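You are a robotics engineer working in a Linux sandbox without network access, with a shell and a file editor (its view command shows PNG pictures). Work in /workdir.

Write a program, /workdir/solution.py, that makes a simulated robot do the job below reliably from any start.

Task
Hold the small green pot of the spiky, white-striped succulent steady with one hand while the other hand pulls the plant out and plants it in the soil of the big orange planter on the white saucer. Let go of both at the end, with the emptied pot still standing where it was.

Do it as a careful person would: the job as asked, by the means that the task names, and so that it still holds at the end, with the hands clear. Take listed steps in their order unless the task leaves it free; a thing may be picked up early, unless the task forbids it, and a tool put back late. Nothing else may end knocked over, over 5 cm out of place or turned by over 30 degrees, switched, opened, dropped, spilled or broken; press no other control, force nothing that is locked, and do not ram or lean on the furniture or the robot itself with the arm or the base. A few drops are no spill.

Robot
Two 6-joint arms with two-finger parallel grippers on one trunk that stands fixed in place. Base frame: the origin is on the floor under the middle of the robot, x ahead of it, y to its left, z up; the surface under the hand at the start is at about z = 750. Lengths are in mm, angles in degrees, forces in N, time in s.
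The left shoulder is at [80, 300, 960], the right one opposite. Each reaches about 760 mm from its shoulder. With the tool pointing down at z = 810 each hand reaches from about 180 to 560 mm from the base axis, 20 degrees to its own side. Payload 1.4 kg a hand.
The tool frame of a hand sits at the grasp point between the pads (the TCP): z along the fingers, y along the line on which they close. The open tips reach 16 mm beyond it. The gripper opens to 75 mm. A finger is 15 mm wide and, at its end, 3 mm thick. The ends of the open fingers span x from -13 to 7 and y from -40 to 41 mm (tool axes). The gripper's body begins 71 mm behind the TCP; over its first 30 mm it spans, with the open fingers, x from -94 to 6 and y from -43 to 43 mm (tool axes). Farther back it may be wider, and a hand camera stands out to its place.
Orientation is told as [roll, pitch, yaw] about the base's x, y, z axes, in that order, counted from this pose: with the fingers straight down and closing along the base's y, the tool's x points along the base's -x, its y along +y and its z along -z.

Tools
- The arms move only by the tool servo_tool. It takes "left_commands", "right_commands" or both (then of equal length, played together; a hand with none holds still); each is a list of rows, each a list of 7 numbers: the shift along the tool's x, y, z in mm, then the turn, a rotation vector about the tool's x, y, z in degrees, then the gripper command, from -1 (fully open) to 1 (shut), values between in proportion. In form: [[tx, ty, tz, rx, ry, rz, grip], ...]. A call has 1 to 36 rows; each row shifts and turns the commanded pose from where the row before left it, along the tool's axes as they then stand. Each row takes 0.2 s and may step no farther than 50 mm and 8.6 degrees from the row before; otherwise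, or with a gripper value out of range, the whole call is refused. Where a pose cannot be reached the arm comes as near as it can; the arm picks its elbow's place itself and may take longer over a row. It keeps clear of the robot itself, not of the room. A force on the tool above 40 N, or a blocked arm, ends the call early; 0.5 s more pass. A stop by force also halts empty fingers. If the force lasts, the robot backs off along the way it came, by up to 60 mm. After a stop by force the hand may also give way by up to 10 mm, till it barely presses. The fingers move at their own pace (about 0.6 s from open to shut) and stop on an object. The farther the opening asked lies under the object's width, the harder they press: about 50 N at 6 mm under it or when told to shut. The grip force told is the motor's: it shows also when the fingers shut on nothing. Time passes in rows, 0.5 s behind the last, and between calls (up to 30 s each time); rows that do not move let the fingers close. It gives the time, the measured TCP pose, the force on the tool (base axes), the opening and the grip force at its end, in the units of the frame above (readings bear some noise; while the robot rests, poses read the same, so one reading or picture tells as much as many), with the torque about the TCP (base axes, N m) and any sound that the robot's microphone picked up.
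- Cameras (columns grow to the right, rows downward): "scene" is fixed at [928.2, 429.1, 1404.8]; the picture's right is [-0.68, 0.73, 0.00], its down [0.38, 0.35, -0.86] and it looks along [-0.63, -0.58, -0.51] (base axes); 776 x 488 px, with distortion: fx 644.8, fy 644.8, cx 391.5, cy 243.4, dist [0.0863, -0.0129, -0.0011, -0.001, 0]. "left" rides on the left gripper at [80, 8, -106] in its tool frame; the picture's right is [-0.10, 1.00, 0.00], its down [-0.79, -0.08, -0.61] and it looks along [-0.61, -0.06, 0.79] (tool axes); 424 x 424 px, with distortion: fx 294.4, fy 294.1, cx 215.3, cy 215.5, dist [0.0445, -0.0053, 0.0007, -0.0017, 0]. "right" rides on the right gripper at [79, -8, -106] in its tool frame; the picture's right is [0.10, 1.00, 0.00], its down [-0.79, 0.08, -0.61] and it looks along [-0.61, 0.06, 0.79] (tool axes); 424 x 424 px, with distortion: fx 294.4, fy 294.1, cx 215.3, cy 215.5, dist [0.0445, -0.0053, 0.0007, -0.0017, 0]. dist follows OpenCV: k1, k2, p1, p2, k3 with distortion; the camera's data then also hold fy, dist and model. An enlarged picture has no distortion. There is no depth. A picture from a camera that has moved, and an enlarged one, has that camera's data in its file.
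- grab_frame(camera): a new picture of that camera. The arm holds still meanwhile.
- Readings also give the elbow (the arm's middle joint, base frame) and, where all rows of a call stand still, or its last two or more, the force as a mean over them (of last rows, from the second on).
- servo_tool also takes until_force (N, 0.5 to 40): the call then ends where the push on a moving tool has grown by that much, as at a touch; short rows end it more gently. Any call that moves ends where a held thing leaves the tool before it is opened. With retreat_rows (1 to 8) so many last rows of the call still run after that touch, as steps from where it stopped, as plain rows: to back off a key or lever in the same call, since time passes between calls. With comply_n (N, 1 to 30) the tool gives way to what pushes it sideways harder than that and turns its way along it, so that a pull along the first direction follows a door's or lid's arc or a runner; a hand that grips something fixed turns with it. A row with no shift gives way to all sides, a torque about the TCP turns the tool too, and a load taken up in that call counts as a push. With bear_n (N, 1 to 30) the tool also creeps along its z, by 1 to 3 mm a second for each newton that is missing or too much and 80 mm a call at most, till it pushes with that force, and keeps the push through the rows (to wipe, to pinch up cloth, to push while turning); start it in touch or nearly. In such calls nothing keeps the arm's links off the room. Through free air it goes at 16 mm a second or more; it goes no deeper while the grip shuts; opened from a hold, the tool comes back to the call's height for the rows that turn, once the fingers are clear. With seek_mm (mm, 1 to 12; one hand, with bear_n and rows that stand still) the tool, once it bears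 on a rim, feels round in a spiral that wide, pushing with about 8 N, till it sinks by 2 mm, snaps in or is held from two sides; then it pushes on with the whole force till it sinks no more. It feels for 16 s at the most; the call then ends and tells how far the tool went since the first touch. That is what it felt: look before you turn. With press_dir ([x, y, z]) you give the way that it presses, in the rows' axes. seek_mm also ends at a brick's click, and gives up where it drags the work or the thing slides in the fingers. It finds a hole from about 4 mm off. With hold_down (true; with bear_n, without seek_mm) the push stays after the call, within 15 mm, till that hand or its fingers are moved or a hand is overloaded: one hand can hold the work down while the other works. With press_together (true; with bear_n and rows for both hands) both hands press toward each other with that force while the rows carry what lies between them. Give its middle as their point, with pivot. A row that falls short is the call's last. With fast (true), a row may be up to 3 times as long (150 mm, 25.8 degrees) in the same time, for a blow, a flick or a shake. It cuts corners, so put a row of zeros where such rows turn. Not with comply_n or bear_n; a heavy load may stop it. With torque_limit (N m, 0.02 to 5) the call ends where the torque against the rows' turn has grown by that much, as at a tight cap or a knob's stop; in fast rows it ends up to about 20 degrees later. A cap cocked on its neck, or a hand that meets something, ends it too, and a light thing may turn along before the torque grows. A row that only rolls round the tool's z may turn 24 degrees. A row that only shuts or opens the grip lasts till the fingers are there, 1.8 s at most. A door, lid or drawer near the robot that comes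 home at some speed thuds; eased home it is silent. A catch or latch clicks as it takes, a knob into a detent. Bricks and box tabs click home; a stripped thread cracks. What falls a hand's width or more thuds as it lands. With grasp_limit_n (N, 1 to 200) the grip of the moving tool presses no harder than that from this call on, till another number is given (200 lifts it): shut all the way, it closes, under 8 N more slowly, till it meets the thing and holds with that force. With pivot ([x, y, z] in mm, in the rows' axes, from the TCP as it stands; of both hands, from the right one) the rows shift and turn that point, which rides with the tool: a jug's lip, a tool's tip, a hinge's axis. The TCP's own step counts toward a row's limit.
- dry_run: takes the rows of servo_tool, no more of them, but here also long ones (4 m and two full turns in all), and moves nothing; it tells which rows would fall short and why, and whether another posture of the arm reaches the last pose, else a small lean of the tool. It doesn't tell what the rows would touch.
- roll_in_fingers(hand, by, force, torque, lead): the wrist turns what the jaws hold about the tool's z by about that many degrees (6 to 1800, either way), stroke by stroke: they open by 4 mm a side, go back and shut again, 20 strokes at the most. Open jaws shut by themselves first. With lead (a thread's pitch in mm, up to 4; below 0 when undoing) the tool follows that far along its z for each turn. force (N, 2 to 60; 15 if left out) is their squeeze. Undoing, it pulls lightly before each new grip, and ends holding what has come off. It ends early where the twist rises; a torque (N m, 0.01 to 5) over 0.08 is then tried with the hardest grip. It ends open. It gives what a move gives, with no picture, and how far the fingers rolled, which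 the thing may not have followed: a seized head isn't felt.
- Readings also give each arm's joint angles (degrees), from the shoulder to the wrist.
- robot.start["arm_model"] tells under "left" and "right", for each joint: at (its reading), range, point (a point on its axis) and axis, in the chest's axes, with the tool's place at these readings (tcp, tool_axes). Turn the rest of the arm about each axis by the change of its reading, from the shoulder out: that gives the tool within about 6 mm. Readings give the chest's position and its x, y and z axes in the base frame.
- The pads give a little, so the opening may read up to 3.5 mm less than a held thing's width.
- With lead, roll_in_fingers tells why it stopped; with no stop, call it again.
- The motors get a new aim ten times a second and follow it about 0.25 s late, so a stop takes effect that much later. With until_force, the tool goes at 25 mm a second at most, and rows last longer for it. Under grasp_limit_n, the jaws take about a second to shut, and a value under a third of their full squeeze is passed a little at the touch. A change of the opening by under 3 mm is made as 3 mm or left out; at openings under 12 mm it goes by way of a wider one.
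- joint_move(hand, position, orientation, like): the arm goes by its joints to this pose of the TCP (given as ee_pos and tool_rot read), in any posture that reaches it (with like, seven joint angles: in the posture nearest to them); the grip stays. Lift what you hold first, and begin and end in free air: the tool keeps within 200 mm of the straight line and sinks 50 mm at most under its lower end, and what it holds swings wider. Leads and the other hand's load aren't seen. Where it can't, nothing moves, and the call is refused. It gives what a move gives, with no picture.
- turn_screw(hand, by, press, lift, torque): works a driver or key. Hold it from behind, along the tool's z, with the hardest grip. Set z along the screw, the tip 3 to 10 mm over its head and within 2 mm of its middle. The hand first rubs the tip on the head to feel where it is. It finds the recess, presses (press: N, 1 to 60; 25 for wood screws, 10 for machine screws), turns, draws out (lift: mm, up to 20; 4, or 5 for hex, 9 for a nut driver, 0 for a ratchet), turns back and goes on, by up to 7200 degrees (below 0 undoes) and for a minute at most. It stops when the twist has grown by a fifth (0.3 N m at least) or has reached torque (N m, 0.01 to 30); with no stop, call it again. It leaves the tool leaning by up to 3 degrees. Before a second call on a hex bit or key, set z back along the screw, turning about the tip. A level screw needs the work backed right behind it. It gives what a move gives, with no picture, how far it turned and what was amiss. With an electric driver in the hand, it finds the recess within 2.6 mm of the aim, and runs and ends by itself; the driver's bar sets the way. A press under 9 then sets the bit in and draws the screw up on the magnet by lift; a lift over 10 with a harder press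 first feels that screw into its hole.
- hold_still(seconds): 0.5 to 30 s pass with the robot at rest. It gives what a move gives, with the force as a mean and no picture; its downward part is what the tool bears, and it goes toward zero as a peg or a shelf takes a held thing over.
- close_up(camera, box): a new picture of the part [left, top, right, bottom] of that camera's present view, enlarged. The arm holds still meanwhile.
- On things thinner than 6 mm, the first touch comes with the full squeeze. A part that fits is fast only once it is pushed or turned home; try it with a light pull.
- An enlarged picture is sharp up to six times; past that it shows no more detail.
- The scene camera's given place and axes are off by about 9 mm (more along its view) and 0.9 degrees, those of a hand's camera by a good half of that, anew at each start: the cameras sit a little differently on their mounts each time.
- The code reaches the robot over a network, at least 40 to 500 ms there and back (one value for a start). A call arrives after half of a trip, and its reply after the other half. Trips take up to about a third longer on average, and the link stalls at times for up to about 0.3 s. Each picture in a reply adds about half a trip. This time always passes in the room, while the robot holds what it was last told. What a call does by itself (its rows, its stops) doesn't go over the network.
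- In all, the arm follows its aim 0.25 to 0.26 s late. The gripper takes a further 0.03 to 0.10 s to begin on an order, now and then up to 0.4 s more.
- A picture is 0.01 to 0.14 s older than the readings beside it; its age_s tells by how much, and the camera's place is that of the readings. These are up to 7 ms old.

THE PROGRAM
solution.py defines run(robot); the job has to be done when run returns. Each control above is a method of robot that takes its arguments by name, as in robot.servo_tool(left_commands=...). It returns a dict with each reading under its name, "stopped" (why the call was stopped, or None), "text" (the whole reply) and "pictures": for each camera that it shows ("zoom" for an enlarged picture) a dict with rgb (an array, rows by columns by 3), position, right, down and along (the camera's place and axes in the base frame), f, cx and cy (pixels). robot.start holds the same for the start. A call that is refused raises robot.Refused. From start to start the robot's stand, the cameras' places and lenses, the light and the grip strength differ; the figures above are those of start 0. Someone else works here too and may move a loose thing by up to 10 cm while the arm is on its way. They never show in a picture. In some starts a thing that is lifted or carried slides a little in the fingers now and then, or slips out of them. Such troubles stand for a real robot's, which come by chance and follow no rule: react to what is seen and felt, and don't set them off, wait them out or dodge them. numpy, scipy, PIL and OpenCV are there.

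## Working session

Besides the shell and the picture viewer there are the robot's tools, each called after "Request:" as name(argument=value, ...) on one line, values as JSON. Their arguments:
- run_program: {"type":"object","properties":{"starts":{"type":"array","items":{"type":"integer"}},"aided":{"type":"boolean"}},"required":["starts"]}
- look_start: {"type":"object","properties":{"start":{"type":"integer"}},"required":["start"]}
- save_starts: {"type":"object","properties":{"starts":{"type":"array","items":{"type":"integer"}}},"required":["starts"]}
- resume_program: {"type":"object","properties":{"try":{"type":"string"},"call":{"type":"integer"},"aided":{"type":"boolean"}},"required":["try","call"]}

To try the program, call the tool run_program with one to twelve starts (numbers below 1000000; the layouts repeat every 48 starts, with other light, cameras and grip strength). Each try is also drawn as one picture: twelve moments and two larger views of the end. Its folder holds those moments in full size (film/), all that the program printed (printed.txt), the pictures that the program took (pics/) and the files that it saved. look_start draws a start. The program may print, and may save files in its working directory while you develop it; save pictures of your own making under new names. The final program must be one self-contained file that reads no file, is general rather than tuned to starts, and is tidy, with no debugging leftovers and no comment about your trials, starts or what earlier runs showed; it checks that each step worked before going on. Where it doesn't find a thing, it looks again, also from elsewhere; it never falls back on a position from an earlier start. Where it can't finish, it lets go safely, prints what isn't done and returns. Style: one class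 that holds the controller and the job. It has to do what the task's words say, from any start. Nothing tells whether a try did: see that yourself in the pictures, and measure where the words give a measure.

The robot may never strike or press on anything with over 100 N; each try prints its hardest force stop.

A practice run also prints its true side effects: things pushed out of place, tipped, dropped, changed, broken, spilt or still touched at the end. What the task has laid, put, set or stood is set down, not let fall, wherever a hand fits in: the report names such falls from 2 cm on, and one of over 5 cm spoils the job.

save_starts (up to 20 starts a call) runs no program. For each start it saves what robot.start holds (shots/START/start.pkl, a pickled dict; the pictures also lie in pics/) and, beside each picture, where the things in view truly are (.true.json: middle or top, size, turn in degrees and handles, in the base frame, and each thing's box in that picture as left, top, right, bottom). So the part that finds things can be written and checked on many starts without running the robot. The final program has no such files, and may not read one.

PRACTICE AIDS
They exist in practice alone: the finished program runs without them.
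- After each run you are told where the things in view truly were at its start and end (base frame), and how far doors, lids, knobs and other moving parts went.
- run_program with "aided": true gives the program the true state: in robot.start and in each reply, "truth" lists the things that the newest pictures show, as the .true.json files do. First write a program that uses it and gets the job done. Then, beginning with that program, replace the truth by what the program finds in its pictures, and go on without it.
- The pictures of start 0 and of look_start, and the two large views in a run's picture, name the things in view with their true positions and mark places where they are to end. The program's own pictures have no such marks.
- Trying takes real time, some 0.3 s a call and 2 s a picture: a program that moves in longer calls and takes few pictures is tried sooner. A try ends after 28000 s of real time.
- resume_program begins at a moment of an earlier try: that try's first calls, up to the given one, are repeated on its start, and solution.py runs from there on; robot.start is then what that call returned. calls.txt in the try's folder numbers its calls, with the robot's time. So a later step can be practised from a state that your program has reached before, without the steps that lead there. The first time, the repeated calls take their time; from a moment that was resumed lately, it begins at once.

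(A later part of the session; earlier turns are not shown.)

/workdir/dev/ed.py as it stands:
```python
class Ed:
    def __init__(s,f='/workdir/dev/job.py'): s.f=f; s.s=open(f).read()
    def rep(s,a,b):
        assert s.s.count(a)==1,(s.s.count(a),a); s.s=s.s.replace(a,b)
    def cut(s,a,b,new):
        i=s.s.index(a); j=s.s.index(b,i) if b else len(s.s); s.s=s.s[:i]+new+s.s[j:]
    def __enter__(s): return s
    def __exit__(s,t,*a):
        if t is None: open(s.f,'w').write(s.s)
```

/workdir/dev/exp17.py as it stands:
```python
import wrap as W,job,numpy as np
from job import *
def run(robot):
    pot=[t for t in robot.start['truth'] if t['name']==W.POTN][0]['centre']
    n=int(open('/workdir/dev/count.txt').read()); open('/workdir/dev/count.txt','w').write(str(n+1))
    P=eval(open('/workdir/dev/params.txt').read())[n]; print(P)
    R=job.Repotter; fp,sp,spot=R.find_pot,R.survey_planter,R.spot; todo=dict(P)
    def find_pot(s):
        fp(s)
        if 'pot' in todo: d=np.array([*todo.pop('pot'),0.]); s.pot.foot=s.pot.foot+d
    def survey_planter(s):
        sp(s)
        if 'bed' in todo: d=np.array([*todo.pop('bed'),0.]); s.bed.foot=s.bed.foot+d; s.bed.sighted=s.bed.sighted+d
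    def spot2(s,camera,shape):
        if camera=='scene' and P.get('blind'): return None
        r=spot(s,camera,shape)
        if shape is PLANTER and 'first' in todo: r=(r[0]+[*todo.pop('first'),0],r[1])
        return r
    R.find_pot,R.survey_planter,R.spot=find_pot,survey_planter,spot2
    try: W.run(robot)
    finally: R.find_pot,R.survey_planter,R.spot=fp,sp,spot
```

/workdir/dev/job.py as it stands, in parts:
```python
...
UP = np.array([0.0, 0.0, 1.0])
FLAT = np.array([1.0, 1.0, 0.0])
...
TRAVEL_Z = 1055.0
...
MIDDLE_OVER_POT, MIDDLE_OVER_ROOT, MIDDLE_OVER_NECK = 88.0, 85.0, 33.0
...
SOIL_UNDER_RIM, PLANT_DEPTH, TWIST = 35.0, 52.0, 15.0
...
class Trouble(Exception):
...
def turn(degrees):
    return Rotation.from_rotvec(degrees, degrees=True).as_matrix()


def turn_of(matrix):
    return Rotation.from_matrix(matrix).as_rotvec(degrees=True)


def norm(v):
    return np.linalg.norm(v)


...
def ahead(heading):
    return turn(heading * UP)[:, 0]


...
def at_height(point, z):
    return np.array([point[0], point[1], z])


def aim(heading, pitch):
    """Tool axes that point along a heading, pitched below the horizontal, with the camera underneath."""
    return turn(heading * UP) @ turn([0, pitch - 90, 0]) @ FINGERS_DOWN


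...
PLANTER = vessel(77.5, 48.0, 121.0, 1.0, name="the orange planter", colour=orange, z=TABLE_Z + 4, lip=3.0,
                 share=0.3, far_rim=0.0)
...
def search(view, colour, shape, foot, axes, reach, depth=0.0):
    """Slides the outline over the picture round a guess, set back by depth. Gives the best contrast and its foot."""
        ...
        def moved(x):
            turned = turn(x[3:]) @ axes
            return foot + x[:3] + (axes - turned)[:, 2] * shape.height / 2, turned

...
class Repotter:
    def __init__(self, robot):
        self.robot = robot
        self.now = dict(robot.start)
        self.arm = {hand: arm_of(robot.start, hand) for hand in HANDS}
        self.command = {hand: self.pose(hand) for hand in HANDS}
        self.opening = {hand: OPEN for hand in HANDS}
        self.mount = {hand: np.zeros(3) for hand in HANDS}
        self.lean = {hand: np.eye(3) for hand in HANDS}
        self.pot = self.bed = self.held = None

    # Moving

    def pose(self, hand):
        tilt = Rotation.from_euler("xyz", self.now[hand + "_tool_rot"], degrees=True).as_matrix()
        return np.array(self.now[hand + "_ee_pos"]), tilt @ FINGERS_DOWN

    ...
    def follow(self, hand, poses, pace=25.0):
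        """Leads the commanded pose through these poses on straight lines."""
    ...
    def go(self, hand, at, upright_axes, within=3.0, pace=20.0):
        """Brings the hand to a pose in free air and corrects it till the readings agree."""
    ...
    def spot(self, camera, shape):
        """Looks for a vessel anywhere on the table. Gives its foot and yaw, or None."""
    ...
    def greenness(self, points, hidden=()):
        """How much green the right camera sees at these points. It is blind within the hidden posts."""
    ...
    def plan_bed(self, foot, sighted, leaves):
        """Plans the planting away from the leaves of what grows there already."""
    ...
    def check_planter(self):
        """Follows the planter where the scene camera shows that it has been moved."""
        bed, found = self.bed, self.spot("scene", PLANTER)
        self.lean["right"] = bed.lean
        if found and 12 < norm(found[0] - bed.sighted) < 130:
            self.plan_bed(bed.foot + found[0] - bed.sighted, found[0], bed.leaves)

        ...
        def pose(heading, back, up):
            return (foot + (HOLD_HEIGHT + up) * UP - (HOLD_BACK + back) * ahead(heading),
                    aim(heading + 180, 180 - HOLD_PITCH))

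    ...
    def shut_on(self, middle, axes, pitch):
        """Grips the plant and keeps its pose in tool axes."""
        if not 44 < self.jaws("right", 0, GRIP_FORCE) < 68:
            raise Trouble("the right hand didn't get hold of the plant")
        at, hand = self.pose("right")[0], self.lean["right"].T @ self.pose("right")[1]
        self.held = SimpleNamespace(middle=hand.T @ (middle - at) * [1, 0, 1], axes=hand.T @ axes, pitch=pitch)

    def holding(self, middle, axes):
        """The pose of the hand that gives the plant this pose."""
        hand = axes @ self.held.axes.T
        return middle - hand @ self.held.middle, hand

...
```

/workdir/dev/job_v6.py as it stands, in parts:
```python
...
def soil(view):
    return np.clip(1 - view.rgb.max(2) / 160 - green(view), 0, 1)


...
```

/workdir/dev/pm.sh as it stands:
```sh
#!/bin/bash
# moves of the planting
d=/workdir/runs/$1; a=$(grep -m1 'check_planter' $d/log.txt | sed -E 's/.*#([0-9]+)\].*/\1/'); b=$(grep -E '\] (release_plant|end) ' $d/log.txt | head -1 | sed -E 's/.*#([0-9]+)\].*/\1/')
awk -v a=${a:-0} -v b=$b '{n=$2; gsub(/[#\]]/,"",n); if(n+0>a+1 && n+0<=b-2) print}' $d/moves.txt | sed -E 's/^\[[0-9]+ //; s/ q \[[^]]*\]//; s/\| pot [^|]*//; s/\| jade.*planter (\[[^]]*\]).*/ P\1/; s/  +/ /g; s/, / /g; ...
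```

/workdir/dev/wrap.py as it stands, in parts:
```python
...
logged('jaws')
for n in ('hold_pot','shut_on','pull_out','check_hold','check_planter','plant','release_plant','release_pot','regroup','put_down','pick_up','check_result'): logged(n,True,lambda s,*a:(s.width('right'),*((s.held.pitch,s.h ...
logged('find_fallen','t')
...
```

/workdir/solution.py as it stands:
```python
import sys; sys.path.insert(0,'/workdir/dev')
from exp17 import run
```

```bash
cd /workdir/dev; python3 - <<'E'
from ed import Ed
with Ed() as e:
    e.rep('''        self.follow("right", [(at_height(beside - 40 * ahead(heading), TRAVEL_Z), aim(heading, 40))])
''','''        self.follow("right", [(at_height(beside - 40 * ahead(heading), TRAVEL_Z), aim(heading, 40))])
        if self.planter_shift().any():
            raise Trouble("the planter was moved while it was measured")
''')
    e.cut("    def check_planter(self):","    # The pot",'''    def planter_shift(self):
        """How far the scene camera shows the planter to have been moved since it was measured."""
        found = self.spot("scene", PLANTER)
        if found and 12 < norm(found[0] - self.bed.sighted) < 130:
            return found[0] - self.bed.sighted
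        return np.zeros(3)

''')
    e.cut("    def plant(self):","        last_round = False",'''    def in_soil(self, foot, depth):
        """The hand's pose when the root ball reaches so far into the soil of the planter with this foot."""
        up = PLANTER.height - SOIL_UNDER_RIM - depth + MIDDLE_OVER_ROOT
        return self.holding(foot + self.bed.offset + up * UP, turn(self.bed.heading * UP))

    def carry(self):
        """Takes the plant over the planter, and follows that if it has been moved."""
        self.lean["right"] = self.bed.lean
        for _ in range(3):
            at, axes = self.in_soil(self.bed.foot, 0)
            self.follow("right", [(at_height(at, TRAVEL_Z), self.bed.lean @ axes)], 12)
            shift = self.planter_shift()
            if not shift.any():
                return
            self.plan_bed(self.bed.foot + shift, self.bed.sighted + shift, self.bed.leaves)
        raise Trouble("the planter doesn't stay in its place")

    def plant(self):
        """Works the root ball down into the soil with small twists."""
        bed, foot = self.bed, self.bed.foot
        goal, upright = self.in_soil(foot, 0)
        self.go("right", *self.in_soil(foot, -SOIL_UNDER_RIM - 25), 4, 10)
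        self.go("right", *self.in_soil(foot, -8), 3, 10)
''')
    e.rep("depth = pose(0)[0][2] - now[2]","depth = self.in_soil(foot, 0)[0][2] - now[2]")
    e.rep("goal = pose(0)[0] if","goal = self.in_soil(foot, 0)[0] if")
    e.rep("        self.check_planter()\n","        self.carry()\n")
E
sed -i "s/'check_planter'/'carry'/" wrap.py; sed -i 's/check_planter/carry/' pm.sh; python3 -c "import wrap"
python3 - <<'E'
s=open('/workdir/dev/exp17.py').read()
i=s.index("    n=int("); j=s.index("    R=job")
s=s[:i]+"    P=eval(open('/workdir/dev/params.txt').read())[(int(pot[0]),int(pot[1]))]; print(P)\n"+s[j:]
open('/workdir/dev/exp17.py','w').write(s)
E
echo "{(510,150):dict(pot=(30,-90),first=(-50,80)),(610,150):dict(pot=(60,70),bed=(-40,60)),(610,100):{}}" > params.txt; grep -v -e '  fit ' -e ' jaws ' ../runs/059_start2/log.txt | cut -c1-150 | head -30
```

```text
[0 #0] start pot [510, 150, 779] y-90 t0 z750 | plant [510, 148, 806] y-90 t0 z753 | jade [472, -51, 841] y-90 t0 z757 | planter [515, -99, 815] y-90 
[2 #4] find_fingers left -> None [-3.8 -1.7  4.7] 
[5 #8] find_fingers right -> None [ 6.3  1.2 -5.8] 
[5 #10] spot scene pot -> ([504.5 141.9 750. ] -0.11) 
[5 #12] spot scene planter -> ([ 507.2 -110.6  754. ] 0.52) 
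[14 #15] measure right planter -> ([484.3 -99.8 792.9] -10.75) lean R[-8.1  8.1  0. ] 
[20 #20] measure right planter -> ([565.1 -49.6 748. ] 7.58) lean R[-7.4  6.7  0. ] 
[24 #22] survey_planter -> None [565.1 -49.6 748. ] [  6.6 -12.4  -0. ] 46.36 pot [510, 150, 779] y-90 t0 z750 | plant [510, 148, 806] y-90 t0 z753 | 
[30 #26] measure RAISED Trouble("the left hand doesn't see the small green pot") pot [510, 150, 779] y-90 t0 z750 | plant [510, 148, 806] y-90 t0 z753
[30 #26] hold_pot RAISED Trouble("the left hand doesn't see the small green pot") pot [510, 150, 779] y-90 t0 z750 | plant [510, 148, 806] y-90 t0 z75
[38 #29] release_pot -> None 75.00 pot [510, 150, 779] y-90 t0 z750 | plant [510, 148, 806] y-90 t0 z753 | jade [472, -51, 841] y-90 t0 z757 | planter
[38 #31] spot scene pot -> ([504.4 141.9 750. ] -0.04) 
[42 #35] measure left pot -> ([507.1 146.4 748.8] -1.80) lean R[-0.6 -0.4  0. ] 
[45 #38] measure left pot -> ([506.3 145.5 749.2] -2.35) lean R[-0.9 -0.5  0. ] 
[48 #42] measure left pot -> ([506.8 145.2 749. ] -2.36) lean R[-1.  -0.7  0. ] 
[57 #47] hold_pot -> None 75.00 pot [507, 149, 779] y-88 t0 z750 | plant [507, 147, 806] y-88 t0 z753 | jade [472, -51, 841] y-90 t0 z757 | planter [5
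[63 #52] measure right pot -> ([527.3 146.6 739.4] 4.15) lean R[-4.7  2.3  0. ] 
[68 #57] measure right pot -> ([528.  148.  736.6] 2.94) lean R[-4.7  1.5  0. ] 
[71 #61] measure right pot -> ([528.8 148.  736.8] 3.19) lean R[-4.7  1.6  0. ] 
[76 #64] shut_on -> None 56.80 25 [-1.8 -0.  -5.7] R[-0.2 -0.1 -0.3] pot [509, 148, 779] y-88 t0 z750 | plant [510, 144, 807] y-88 t2 z752 | jade [472
[82 #67] STOPPED stopped in row 4 (right hand): the held thing left the tool; the commanded pose is now the measured one
[82 #67] pull_out RAISED Trouble('the move was stopped in row 4 (right hand): the held thing left the tool') pot [509, 148, 779] y-88 t1 z750 | plant 
[87 #70] regroup -> None 74.80 pot [510, 149, 780] y-88 t2 z751 | plant [510, 146, 808] y-87 t2 z753 | jade [472, -51, 841] y-90 t0 z757 | planter [51
[92 #75] measure right pot -> ([530.4 149.3 740.9] 3.81) lean R[-6.   2.2  0. ] 
[98 #81] measure right pot -> ([530.2 149.1 738.2] 3.23) lean R[-6.   1.7  0. ] 
[101 #85] measure right pot -> ([530.8 148.9 737.9] 3.16) lean R[-5.8  1.7  0. ] 
[106 #88] shut_on -> None 56.50 25 [-2.  -0.  -6.5] R[ 0.4  0.  -0.4] pot [511, 148, 779] y-88 t1 z750 | plant [512, 145, 808] y-88 t1 z753 | jade [47
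[120 #96] pull_out -> None 55.20 25 [-2.  -0.  -6.5] R[ 0.4  0.  -0.4] pot [511, 146, 780] y-88 t1 z750 | plant [511, 82, 1022] y-92 t2 z967 | jade [4
[120 #97]     rosette 52 0.73 [-0. -2. -1.] -3
[120 #97] check_hold -> None 55.20 25 [-1.1 -0.  -6.1] R[ 0.4  0.  -0.4] pot [511, 146, 780] y-88 t1 z750 | plant [511, 82, 1022] y-92 t2 z967 | jade 
```

Request:
run_program(starts=[1,2,38], aided=true)

```text
start 1: the program ran to its end; ended at 176 s after 117 calls; force stops 0; side effects: none; picture: runs/060_start1/film.png
truly, at the start (base frame, mm): zebra haworthia nursery pot middle [610.0, 150.0, 779.0], turned -90.0 degrees; zebra haworthia middle [610.0, 148.0, 806.0], turned -90.0 degrees; terracotta-coloured planter middle [615.0, -99.0, 815.0], turned -90.0 degrees; jade crassula middle [572.0, -51.0, 841.0], turned -90.0 degrees; white saucer middle [610.0, -100.0, 761.0], turned -90.0 degrees; metal scoop middle [795.0, 350.0, 771.0], turned 82.0 degrees
truly, at the end (base frame, mm): zebra haworthia nursery pot middle [609.0, 146.0, 779.0], turned -85.0 degrees; zebra haworthia middle [632.0, -114.0, 852.0], turned -71.0 degrees; jade crassula middle [572.0, -51.0, 841.0], turned -91.0 degrees; terracotta-coloured planter middle [615.0, -99.0, 815.0], turned -90.0 degrees; white saucer middle [610.0, -100.0, 761.0], turned -90.0 degrees; dusty empty nursery pot middle [834.0, -358.0, 773.0], turned -82.0 degrees; metal scoop middle [795.0, 350.0, 771.0], turned 82.0 degrees; green echeveria middle [905.0, -131.0, 801.0], turned -89.0 degrees; green echeveria nursery pot middle [909.0, -129.0, 779.0], turned -89.0 degrees
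truly, parts that move: plant mister trigger turns from 0 (shut) to 20 (open) degrees: -0 at the start, -0 to -0 on the way, -0 at the end
{'pot': (60, 70), 'bed': (-40, 60)}
Trying again: the left hand doesn't see the small green pot.
The succulent stands in the planter and its empty pot where it was.

start 2: the program ran to its end; ended at 208 s after 141 calls; force stops 0; side effects: none; picture: runs/060_start2/film.png
truly, at the start (base frame, mm): zebra haworthia nursery pot middle [510.0, 150.0, 779.0], turned -90.0 degrees; zebra haworthia middle [510.0, 148.0, 806.0], turned -90.0 degrees; terracotta-coloured planter middle [515.0, -99.0, 815.0], turned -90.0 degrees; white saucer middle [510.0, -100.0, 761.0], turned -90.0 degrees; jade crassula middle [472.0, -51.0, 841.0], turned -90.0 degrees; metal scoop middle [695.0, 350.0, 771.0], turned 82.0 degrees; dusty empty nursery pot middle [734.0, -358.0, 773.0], turned -82.0 degrees; spoon middle [772.0, 350.0, 759.0], turned -84.0 degrees; potting mix tub middle [775.0, 135.0, 785.0], turned -90.0 degrees
truly, at the end (base frame, mm): zebra haworthia nursery pot middle [510.0, 145.0, 779.0], turned -89.0 degrees; zebra haworthia middle [524.0, -128.0, 852.0], turned -65.0 degrees; jade crassula middle [472.0, -51.0, 841.0], turned -89.0 degrees; terracotta-coloured planter middle [515.0, -99.0, 815.0], turned -90.0 degrees; white saucer middle [510.0, -100.0, 761.0], turned -90.0 degrees; metal scoop middle [695.0, 350.0, 771.0], turned 82.0 degrees; spoon middle [772.0, 350.0, 759.0], turned -84.0 degrees; green echeveria middle [805.0, -131.0, 801.0], turned -89.0 degrees; potting mix tub middle [775.0, 135.0, 785.0], turned -90.0 degrees; green echeveria nursery pot middle [809.0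, -129.0, 779.0], turned -89.0 degrees; plant mister trigger middle [865.0, 411.0, 930.0], turned to -0.0 degrees (shut 0.0, open 20.0)
truly, parts that move: plant mister trigger turns from 0 (shut) to 20 (open) degrees: -0 at the start, -0 to -0 on the way, -0 at the end
{'pot': (30, -90), 'first': (-50, 80)}
Trying again: the planter was moved while it was measured.
Trying again: the left hand doesn't see the small green pot.
Trying again: the move was stopped in row 4 (right hand): the held thing left the tool.
The succulent stands in the planter and its empty pot where it was.

start 38: the program ran to its end; ended at 157 s after 98 calls; force stops 0; side effects: none; picture: runs/060_start38/film.png
truly, at the start (base frame, mm): zebra haworthia nursery pot middle [610.0, 100.0, 779.0], turned -90.0 degrees; zebra haworthia middle [610.0, 98.0, 806.0], turned -90.0 degrees; jade crassula middle [572.0, -101.0, 841.0], turned -90.0 degrees; terracotta-coloured planter middle [615.0, -149.0, 815.0], turned -90.0 degrees; white saucer middle [610.0, -150.0, 761.0], turned -90.0 degrees; metal scoop middle [795.0, 300.0, 771.0], turned 82.0 degrees
truly, at the end (base frame, mm): zebra haworthia nursery pot middle [614.0, 98.0, 779.0], turned -89.0 degrees; zebra haworthia middle [630.0, -163.0, 851.0], turned -73.0 degrees; jade crassula middle [571.0, -99.0, 841.0], turned -92.0 degrees; terracotta-coloured planter middle [614.0, -148.0, 815.0], turned -90.0 degrees; white saucer middle [610.0, -150.0, 761.0], turned -90.0 degrees; metal scoop middle [795.0, 300.0, 771.0], turned 82.0 degrees; green echeveria middle [905.0, -181.0, 801.0], turned -89.0 degrees; green echeveria nursery pot middle [909.0, -179.0, 779.0], turned -89.0 degrees
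truly, parts that move: plant mister trigger turns from 0 (shut) to 20 (open) degrees: -0 at the start, -0 to -0 on the way, -0 at the end
{}
The succulent stands in the planter and its empty pot where it was.
```

```bash
cd /workdir; python3 - <<'E'
import re,glob,numpy as np
vec=lambda s:np.array([float(x) for x in s.replace(',',' ').split()])
for d in sorted(glob.glob('runs/039*')+glob.glob('runs/042*')+glob.glob('runs/049*')+glob.glob('runs/059*')+glob.glob('runs/060*')):
    try: L=open(d+'/log.txt').read().splitlines()
    except: continue
    sc=None;sh=[];out=[]
    for l in L:
        m=re.search(r'fit \d+ planter ([\d.]+)',l)
        if m: sh.append(float(m[1]))
        m=re.search(r'spot \w+ planter -> \(\[([^\]]*)\]',l)
        if m:
            out.append('S%.2f'%sh[-1]+('' if sc is None else '(%.0f)'%np.linalg.norm(vec(m[1])-sc))); sh=[]
            if sc is None: sc=vec(m[1])
        m=re.search(r'measure right planter -> \(\[([^\]]*)\].*R\[([^\]]*)\]',l)
        if m:
            out.append('%.2f'%max(sh)+('/%.0f/%+.0f/%.0f'%(np.linalg.norm((vec(m[1])-sc)[:2]),vec(m[1])[2]-754,np.linalg.norm(vec(m[2]))) if len(sh)>1 else '')); sh=[]
        if 'measure RAISED' in l and 'planter"' in l: out.append('x%.2f'%max(sh)); sh=[]
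    print(d[5:].replace('start',''),*out)
E
```

```text
039_29 S0.56 0.60/18/-4/0 0.73/14/-5/1 S0.56(0) 0.31 0.40 0.31 0.30 0.71/20/-4/0
039_30 S0.60 0.76/23/-6/2 0.72/13/-6/1 S0.60(0) 0.33 0.65 0.23 0.22 0.89/18/-6/2
039_31 S0.75 0.60/18/+2/5 0.67/12/+19/4 S0.75(0) 0.29 0.44 0.43 x0.00 0.63/19/+4/4
039_32 S0.57 0.59/7/+3/4 0.74/3/+12/7 S0.57(0) 0.25 0.31 0.45 0.56 0.60/8/+3/5
039_33 S0.60 0.61/2/-4/1 0.70/6/-3/1 S0.59(0) 0.29 0.44 0.54 0.72/4/-6/0
039_34 S0.63 0.55/19/-2/2 0.64/19/+2/1 S0.63(0) 0.23 0.31 0.41 0.51 0.67/22/-3/2
039_35 S0.56 0.71/19/-13/6 0.72/23/-19/7 S0.54(0) 0.41 x0.00 0.29 0.73/20/-10/7
039_36 S0.58 0.60/17/-2/3 0.74/15/+5/4 S0.58(0) 0.23 0.29 0.38 0.67 0.75/16/-2/3
042_19 S0.63 0.59/15/+7/4 0.56/13/+12/4 S0.66(0) 0.18 0.24 0.24 0.38 0.67/15/+3/3
042_28 S0.81 0.63/19/-3/1 0.70/17/-1/1 S0.81(0) 0.24 0.29 0.42 0.50 0.66/21/-3/1
042_30 S0.60 0.77/22/-6/2 0.71/13/-6/1 S0.61(1) 0.34 0.39 0.31 0.25 0.89/18/-6/2
042_35 S0.56 0.66/20/-10/5 0.62/23/-19/7 S0.56(0) 0.29 0.40 x0.00 0.68/21/-11/7
049_37 S0.58 0.58/10/+0/3 0.67/16/+5/5 S0.58(0) 0.19 0.25 0.50 0.58 0.63/9/+0/3
049_38 S0.55 0.64/20/-2/3 0.75/25/+2/3
049_40 S0.86 0.57/24/-3/1 0.58/21/-1/1 S0.87(0) 0.22 0.38 0.42 0.28 0.64/20/-5/1
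049_41 S0.63 0.58/7/-0/3 0.72/9/+6/3 S0.63(1) 0.28 0.42 0.34 0.21 0.67/8/-2/3
049_42 S0.56 0.57/16/-4/1 0.54/16/-0/2 S0.56(0) 0.24 0.32 0.57 0.68/20/-4/1
049_43 S0.52 0.61/12/+2/4 0.71/8/+12/7 S0.50(1) 0.25 0.32 0.43 0.47 0.74/13/+4/5
049_44 S0.71 0.59/9/-1/1 0.59/4/+5/1 S0.70(0) 0.19 0.29 0.37 0.49 0.69/5/-4/0
049_45 S0.60 0.67/24/-1/2 0.71/22/+3/2 S0.59(0) 0.29 0.39 0.75 0.35 0.72/23/-1/2
049_46 S0.57 0.60/27/-4/1 0.71/28/+1/1 S0.57(0) 0.32 0.38 0.70 0.28 0.66/30/-4/1
049_47 S0.69 0.60/17/+7/7 0.65/13/+29/10 S0.69(0) 0.29 0.28 x0.00 x0.00 0.63/16/+11/8
059_2 S0.55 0.44/25/+39/11 0.41/84/-6/10 S0.54(0) x0.00 x0.14 0.31 x0.11 x0.13
059_3 S0.63 0.71/30/+16/5 0.56/40/+10/4 0.26 0.43 0.32 0.40 0.79/36/+3/2
059_4 S0.58 0.67/3/-1/1 0.73/7/+0/2 S0.52(2) 0.29 0.41 0.42 0.33 0.81/3/-2/1
060_1 S0.62 0.66/15/-3/2 0.73/17/-1/0 S0.34(3) 0.29/17/+1/0 0.44 0.36 0.79/18/-4/1
060_2 S0.54 0.45/25/+39/11 0.41/38/+4/9 S0.54(0) S0.54(0) 0.62/11/-3/4 0.61/21/-14/4 S0.55(0) S0.49(0) 0.29 0.43 0.57 0.58 0.72/13/-6/3
060_38 S0.55 0.62/20/-1/3 0.74/25/+2/3 S0.55(0) S0.54(0) 0.34 0.47 0.35 0.79/23/+0/3
```

```bash
cd /workdir/dev; python3 - <<'E'
from ed import Ed
with Ed() as e:
    e.rep('''        if self.planter_shift().any():
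            raise Trouble("the planter was moved while it was measured")
''','''        if self.planter_shift().any() or norm((foot - sighted) * FLAT) > 65:
            raise Trouble("the cameras don't agree on the planter's place")
''')
    e.rep("norm(turn_of(lean)) > 14 or abs(foot[2] - shape.z) > 45","norm(turn_of(lean)) > 16 or abs(foot[2] - shape.z) > 50")
E
python3 -m pyflakes job.py 2>/dev/null; awk 'length>120' job.py; grep -c "doesn't see the fingertips" ../runs/*/log.txt ../runs/*/printed.txt | grep -v ':0'; sed -n '/    # The plant$/,$p' job.py
```

```text
    # The plant

    def shut_on(self, middle, axes, pitch):
        """Grips the plant and keeps its pose in tool axes."""
        if not 44 < self.jaws("right", 0, GRIP_FORCE) < 68:
            raise Trouble("the right hand didn't get hold of the plant")
        at, hand = self.pose("right")[0], self.lean["right"].T @ self.pose("right")[1]
        self.held = SimpleNamespace(middle=hand.T @ (middle - at) * [1, 0, 1], axes=hand.T @ axes, pitch=pitch)

    def holding(self, middle, axes):
        """The pose of the hand that gives the plant this pose."""
        hand = axes @ self.held.axes.T
        return middle - hand @ self.held.middle, hand

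    def take_plant(self):
        """Takes the plant out of its pot, or from the table if the pot's mouth shows no soil."""
        foot, yaw, facing = self.pot.foot, self.pot.yaw, turn(GRIP_HEADING * UP)

        def pose(back, up, pitch):
            at = foot + (MIDDLE_OVER_POT - GRIP_UNDER + up) * UP + (GRIP_PAST - back) * facing[:, 0]
            return at, aim(GRIP_HEADING, pitch)

        self.press_pot()
        self.follow("right", [(at_height(pose(150, 0, 0)[0], TRAVEL_Z), aim(GRIP_HEADING, 35))])
        self.go("right", *pose(100, 60, 40), 8)
        foot, yaw = self.measure("right", POT, foot, yaw, 45, 3)
        if self.greenness(foot - 10 * facing[:, 0] + patch(12, 2, [POT.height])).mean() > 0.65:
            return self.pick_up()
        pitch = self.choose("right", GRIP_PITCHES, lambda pitch: [pose(0, 0, pitch), pose(0, 70, pitch)])
        for back, reach, give in ((70, 20, 3), (35, 8, 1)):
            self.go("right", *pose(back, 0, pitch))
            foot, yaw = self.measure("right", POT, foot, yaw, reach, give)
        self.go("right", *pose(0, 0, pitch), within=2, pace=8)
        self.shut_on(foot + MIDDLE_OVER_POT * UP, facing, pitch)
        self.pull_out()

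    def pull_out(self):
        """Draws the root ball straight up out of the pot, then lifts it past the left hand's camera."""
        start, axes = self.pose("right")
        for _ in range(12):
            self.check_pot_held()
            risen = self.pose("right")[0][2] - start[2]
            if risen > POT.height + 4:
                at, aside = self.command["right"][0], ahead(self.pot.heading)
                return self.follow("right", [(at + 40 * aside + 10 * UP, axes),
                                             (at_height(at + 70 * aside, TRAVEL_Z), axes)], 12)
            goal = start + min(risen + 20, POT.height + 14) * UP
            self.follow("right", [self.corrected("right", goal, axes)], 4)
        raise Trouble("the plant doesn't come out")

    def check_hold(self):
        """Sees how the plant now sits in the fingers."""
        held = self.held
        at, hand = self.pose("right")[0], self.lean["right"].T @ self.pose("right")[1]
        match, middle, lean = self.find_rosette(at + hand @ held.middle, hand @ held.axes, 25, 36)
        if match < 0.25:
            raise Trouble("the plant sits badly in the fingers")
        held.middle = hand.T @ (middle - at) * [1, 0, 1]
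        held.axes = held.axes @ turn([lean - np.clip(lean, -5, 5), 0, 0])

    def in_soil(self, foot, depth):
        """The hand's pose when the root ball reaches so far into the soil of the planter with this foot."""
        up = PLANTER.height - SOIL_UNDER_RIM - depth + MIDDLE_OVER_ROOT
        return self.holding(foot + self.bed.offset + up * UP, turn(self.bed.heading * UP))

    def carry(self):
        """Takes the plant over the planter, and follows that if it has been moved."""
        self.lean["right"] = self.bed.lean
        for _ in range(3):
            at, axes = self.in_soil(self.bed.foot, 0)
            self.follow("right", [(at_height(at, TRAVEL_Z), self.bed.lean @ axes)], 12)
            shift = self.planter_shift()
            if not shift.any():
                return
            self.plan_bed(self.bed.foot + shift, self.bed.sighted + shift, self.bed.leaves)
        raise Trouble("the planter doesn't stay in its place")

    def plant(self):
        """Works the root ball down into the soil with small twists."""
        bed, foot = self.bed, self.bed.foot
        goal, upright = self.in_soil(foot, 0)
        self.go("right", *self.in_soil(foot, -SOIL_UNDER_RIM - 25), 4, 10)
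        self.go("right", *self.in_soil(foot, -8), 3, 10)
        last_round = False
        for _ in range(16):
            now = self.pose("right")[0]
            depth = self.in_soil(foot, 0)[0][2] - now[2]
            if last_round:
                return
            last_round = depth > PLANT_DEPTH - 4
            if depth < 25:
                with suppress(Trouble):
                    foot, _ = self.measure("right", PLANTER, bed.foot, 0, 0, 0.2, 3, 0.15)
                # Once the soil holds the root ball, a sideways push would only tip the plant in the fingers.
                goal = self.in_soil(foot, 0)[0] if depth < 10 else now
            at, axes = self.corrected("right", at_height(goal, now[2]), bed.lean @ upright)
            aside = (at - now) * FLAT
            low = max(at[2] - np.clip(PLANT_DEPTH - depth, 0, 12), now[2] - 25)
            self.follow("right", [
                (at_height(now + aside / max(norm(aside) / 6, 1), z), turn(twist * UP) @ axes) for z, twist in zip(
                    np.linspace(at[2], low, 5)[[1, 2, 3, 4, 4]], (TWIST, -TWIST, TWIST, -TWIST, 0))])
        raise Trouble("the root ball doesn't go all the way into the soil")

    def release_plant(self):
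        self.held = None
        self.relax("right")
        self.jaws("right", OPEN)
        at, axes = self.pose("right")
        self.go("right", at + 25 * UP, self.lean["right"].T @ axes, 3, 5)
        self.follow("right", [(at + 90 * UP - 30 * ahead(self.bed.heading), axes),
                              (at_height(at - 90 * ahead(self.bed.heading), TRAVEL_Z), axes)], 15)

    # A fallen plant

    def posts(self):
        """What stands round the work as upright cylinders: foot, radius and z of the top. The first two are green."""
        pot, planter, wrist = self.pot.foot, self.bed.foot, -ahead(self.pot.heading)
        return [(pot, 36, pot[2] + 60), (planter + self.bed.neighbour + 95 * UP, 46, planter[2] + 175),
                (planter, 90, planter[2] + 20), (planter, 80, planter[2] + PLANTER.height),
                (pot + 45 * wrist, 20, pot[2] + 200), (pot + 75 * wrist, 55, pot[2] + 110),
                (pot + 150 * wrist, 60, pot[2] + 220)]

    def clearance(self, poses):
        """How far the right hand stays from the posts in these poses. Below zero too where it would meet the table."""
        points = np.vstack([at + HAND @ axes.T for at, axes in poses])
        if points[:, 2].min() < TABLE_Z:
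            return -100.0
        return min(np.maximum(np.hypot(*(points - foot)[:, :2].T) - radius, points[:, 2] - top).min()
                   for foot, radius, top in self.posts())

    def free_place(self):
        """A place on the table before the gap between pot and planter."""
        return at_height(0.68 * self.pot.foot + 0.32 * self.bed.foot - 75 * ahead(0), LYING_Z)

    def find_fallen(self):
        """Looks for the plant on the table from one place after another.

        Gives the middle of its rosette and the heading in which it lies, which is None if it stands.
        """
        for shift in ((0, 0, 0), (120, 0, 0), (0, -130, 0), (0, 110, 0), (200, -40, 0), (120, -250, 0)):
            place = self.free_place() + shift
            with suppress(Trouble):
                self.survey(place, 70, self.bearing("right", place), 85)
                match, place, _ = self.find_rosette(place, turn([0, 90, 0]), 200, 180, self.posts()[:2])
                if match > 0.2:
                    return self.size_up(place)
        raise Trouble("the fallen plant wasn't found")

    def size_up(self, place):
        """Two views agree on the place of the leaves only at their true height. Their edges meet at the neck."""
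        grid = np.dstack([*np.mgrid[-80:81, -80:81], np.zeros((161, 161))])
        planes, middles = np.array([grid + at_height(place, z) for z in (LYING_Z, STANDING_Z)]), []
        for back, steepest in ((150, 50), (80, 85)):
            self.survey(place, back, self.bearing("right", place), steepest)
            images = self.greenness(planes, self.posts()[:2]) + 1e-6
            middles.append(np.array([np.average(plane, (0, 1), np.dstack([image] * 3))
                                     for plane, image in zip(planes, images)]))
        if_lying, if_standing = np.linalg.norm(middles[0] - middles[1], axis=1)
        if min(if_lying, if_standing) > 25 or images[0].sum() < 400:
            raise Trouble("what shows green there isn't the plant")
        if if_standing < if_lying:
            return middles[1][1], None
        slopes, offsets = np.dstack(np.gradient(images[0])), (middles[1][0] - planes[0])[..., :2]
        from_neck = np.linalg.lstsq(slopes.reshape(-1, 2), (slopes * offsets).sum(2).ravel(), rcond=None)[0]
        return middles[1][0], heading_of(from_neck)

    def over(self, middle, axes, pitch, *heights):
        """The hand's poses so far above its grip on a plant with this middle and these axes."""
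        hand = axes @ aim(0, pitch)
        return [(middle + hand @ [GRIP_UNDER, 0, GRIP_PAST] + up * UP, hand) for up in heights]

    def plan_grasp(self, middle, heading):
        """The plant's axes and the pitch of the clearest grip that is within reach and also serves for planting."""
        axes, step = (turn(self.bearing("right", middle) * UP), 22) if heading is None else (lying(heading), 8)
        rated = []
        for roll, pitch in product(range(-3, 4), (25, 31, 19)):
            rolled = axes @ turn(roll * step * UP)
            room = self.clearance(self.over(middle, rolled, pitch, 0, 70))
            if room > 0:
                rated.append((4 * abs(roll) - min(room, 25), (rolled, pitch)))
        grasps = [grasp for _, grasp in sorted(rated, key=lambda r: r[0])]
        return self.choose("right", grasps, lambda grasp: self.over(middle, *grasp, 0, 70)
                           + self.planting_poses(grasp[1], self.bed.heading))

    def pick_up(self):
        """Takes the plant up from the table and holds it upright."""
        middle, heading = self.find_fallen()
        axes, pitch = self.plan_grasp(middle, heading)
        (above, hand), = self.over(middle, axes, pitch, 140)
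        self.follow("right", [(above, self.lean["right"] @ hand)])
        for _ in range(2):
            self.go("right", *self.over(middle, axes, pitch, 50)[0], 2, 10)
            match, better, _ = self.find_rosette(middle, axes, 20, 24, () if heading is None else self.posts()[:2])
            middle = better if match > 0.45 else middle
        self.go("right", *self.over(middle, axes, pitch, 0)[0], 6, 6)
        self.shut_on(middle, axes, pitch)
        (at, hand), place = self.command["right"], self.free_place()
        steep = aim(self.bearing("right", place), pitch if heading is None else 70)
        self.follow("right", [(at + 75 * UP, hand), (at_height(place, 1010), steep),
                              (at_height(place, TRAVEL_Z), aim(self.bed.heading, pitch))], 10)

    def put_down(self):
        """Stands the plant on the table and lets go."""
        at, hand = self.holding(at_height(self.free_place(), STANDING_Z), turn(GRIP_HEADING * UP))
        self.follow("right", [(at_height(self.command["right"][0], TRAVEL_Z), self.command["right"][1]),
                              (at_height(at, TRAVEL_Z), self.lean["right"] @ hand)], 12)
        self.go("right", at + 25 * UP, hand, 3, 10)
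        at, axes = self.command["right"]
        self.follow("right", [(at - 40 * UP, axes)], 5)
        self.held = None
        self.jaws("right", OPEN)
        self.follow("right", [(at + 50 * UP, axes)], 8)

    # The job

    def transplant(self):
        if not self.held:
            self.take_plant()
        self.check_hold()
        self.carry()
        self.plant()

    def regroup(self):
        """Brings the right hand back up after a trouble, open unless it still holds the plant."""
        if self.held and self.jaws("right", 0, GRIP_FORCE) < 44:
            self.held = None
        if not self.held:
            self.jaws("right", OPEN)
        self.rise("right")

    def check_result(self):
        bed = self.bed
        self.survey(bed.foot, 110, bed.heading, 60)
        foot, _ = self.measure("right", PLANTER, bed.foot, 0, 25, 3)
        middle = foot + bed.offset + (PLANTER.height - SOIL_UNDER_RIM - PLANT_DEPTH + MIDDLE_OVER_ROOT) * UP
        if self.greenness(middle + patch(18, 3, [0])).mean() < 0.25:
            raise Trouble("the plant isn't seen standing in the planter")
        if norm(self.locate(POT, "left")[0] - self.pot.sighted) > 40:
            raise Trouble("the pot isn't seen where it stood")

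    def let_go(self):
        """Frees both hands. A plant that is still held is first stood on the table."""
        with suppress(Trouble, self.robot.Refused):
            self.regroup()
            if self.held:
                self.put_down()
        with suppress(Trouble, self.robot.Refused):
            if self.opening["left"] < OPEN:
                self.release_pot()

    def persist(self, step, *remedies, times=3):
        """Does a step. Where it fails, applies the remedies and tries again."""
        for _ in range(times - 1):
            try:
                return step()
            except Trouble as trouble:
                print(f"Trying again: {trouble}.")
            for remedy in remedies:
                remedy()
        return step()

    def run(self):
        undone = "holding the pot and moving the plant"
        try:
            for hand in HANDS:
                self.persist(lambda: self.find_fingers(hand), lambda: self.rise(hand))
            self.find_pot()
            self.persist(self.survey_planter)
            self.persist(self.hold_pot, self.release_pot, self.find_pot)
            undone = "moving the plant into the planter"
            self.persist(self.transplant, self.regroup, times=5)
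            undone = "letting go and checking the result"
            self.release_plant()
            self.release_pot()
            self.persist(self.check_result, times=2)
            print("The succulent stands in the planter and its empty pot where it was.")
        except (Trouble, self.robot.Refused) as trouble:
            self.let_go()
            print(f"Not done: {undone}, because {trouble}.")


def run(robot):
    Repotter(robot).run()
```

```bash
cd /workdir/dev; python3 - <<'E'
from ed import Ed
with Ed() as e:
    e.rep('''        last_round = False
        for _ in range(16):
            now = self.pose("right")[0]
            depth = self.in_soil(foot, 0)[0][2] - now[2]
            if last_round:
                return
            last_round = depth > PLANT_DEPTH - 4
''','''        for _ in range(16):
            now = self.pose("right")[0]
            depth = self.in_soil(foot, 0)[0][2] - now[2]
''')
    e.rep('''(TWIST, -TWIST, TWIST, -TWIST, 0))])
''','''(TWIST, -TWIST, TWIST, -TWIST, 0))])
            if depth > PLANT_DEPTH - 4:
                return
''')
    e.rep('''        self.pot = self.bed = self.held = None
''','''        self.pot = self.bed = self.held = None
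        self.pulled = False
''')
    e.rep('''"""Takes the plant out of its pot, or from the table if the pot's mouth shows no soil."""''','''"""Takes the plant out of its pot, or from the table if it has slipped and the pot's mouth shows no soil."""''')
    e.rep('''        if self.greenness(foot - 10 * facing''','''        if self.pulled and self.greenness(foot - 10 * facing''')
    e.rep('''        self.shut_on(foot + MIDDLE_OVER_POT * UP, facing, pitch)
''','''        self.shut_on(foot + MIDDLE_OVER_POT * UP, facing, pitch)
        self.pulled = True
''')
E
awk 'length>120' job.py; for d in ../runs/039* ../runs/042* ../runs/049* ../runs/059* ../runs/060*; do grep -B1 '\] check_hold' $d/log.txt 2>/dev/null | grep -o 'rosette [0-9]* [0-9.]*' | awk '{printf "%s ",$3}'; done; echo; cp job.py job_v7.py; cp job.py ../solution.py
```

```text
0.70 0.72 0.71 0.72 0.72 0.71 0.72 0.73 0.75 0.74 0.71 0.78 0.65 0.68 0.76 0.67 0.70 0.68 0.74 0.75 0.74 0.73 0.73 0.71 0.73 0.68 0.74 
```

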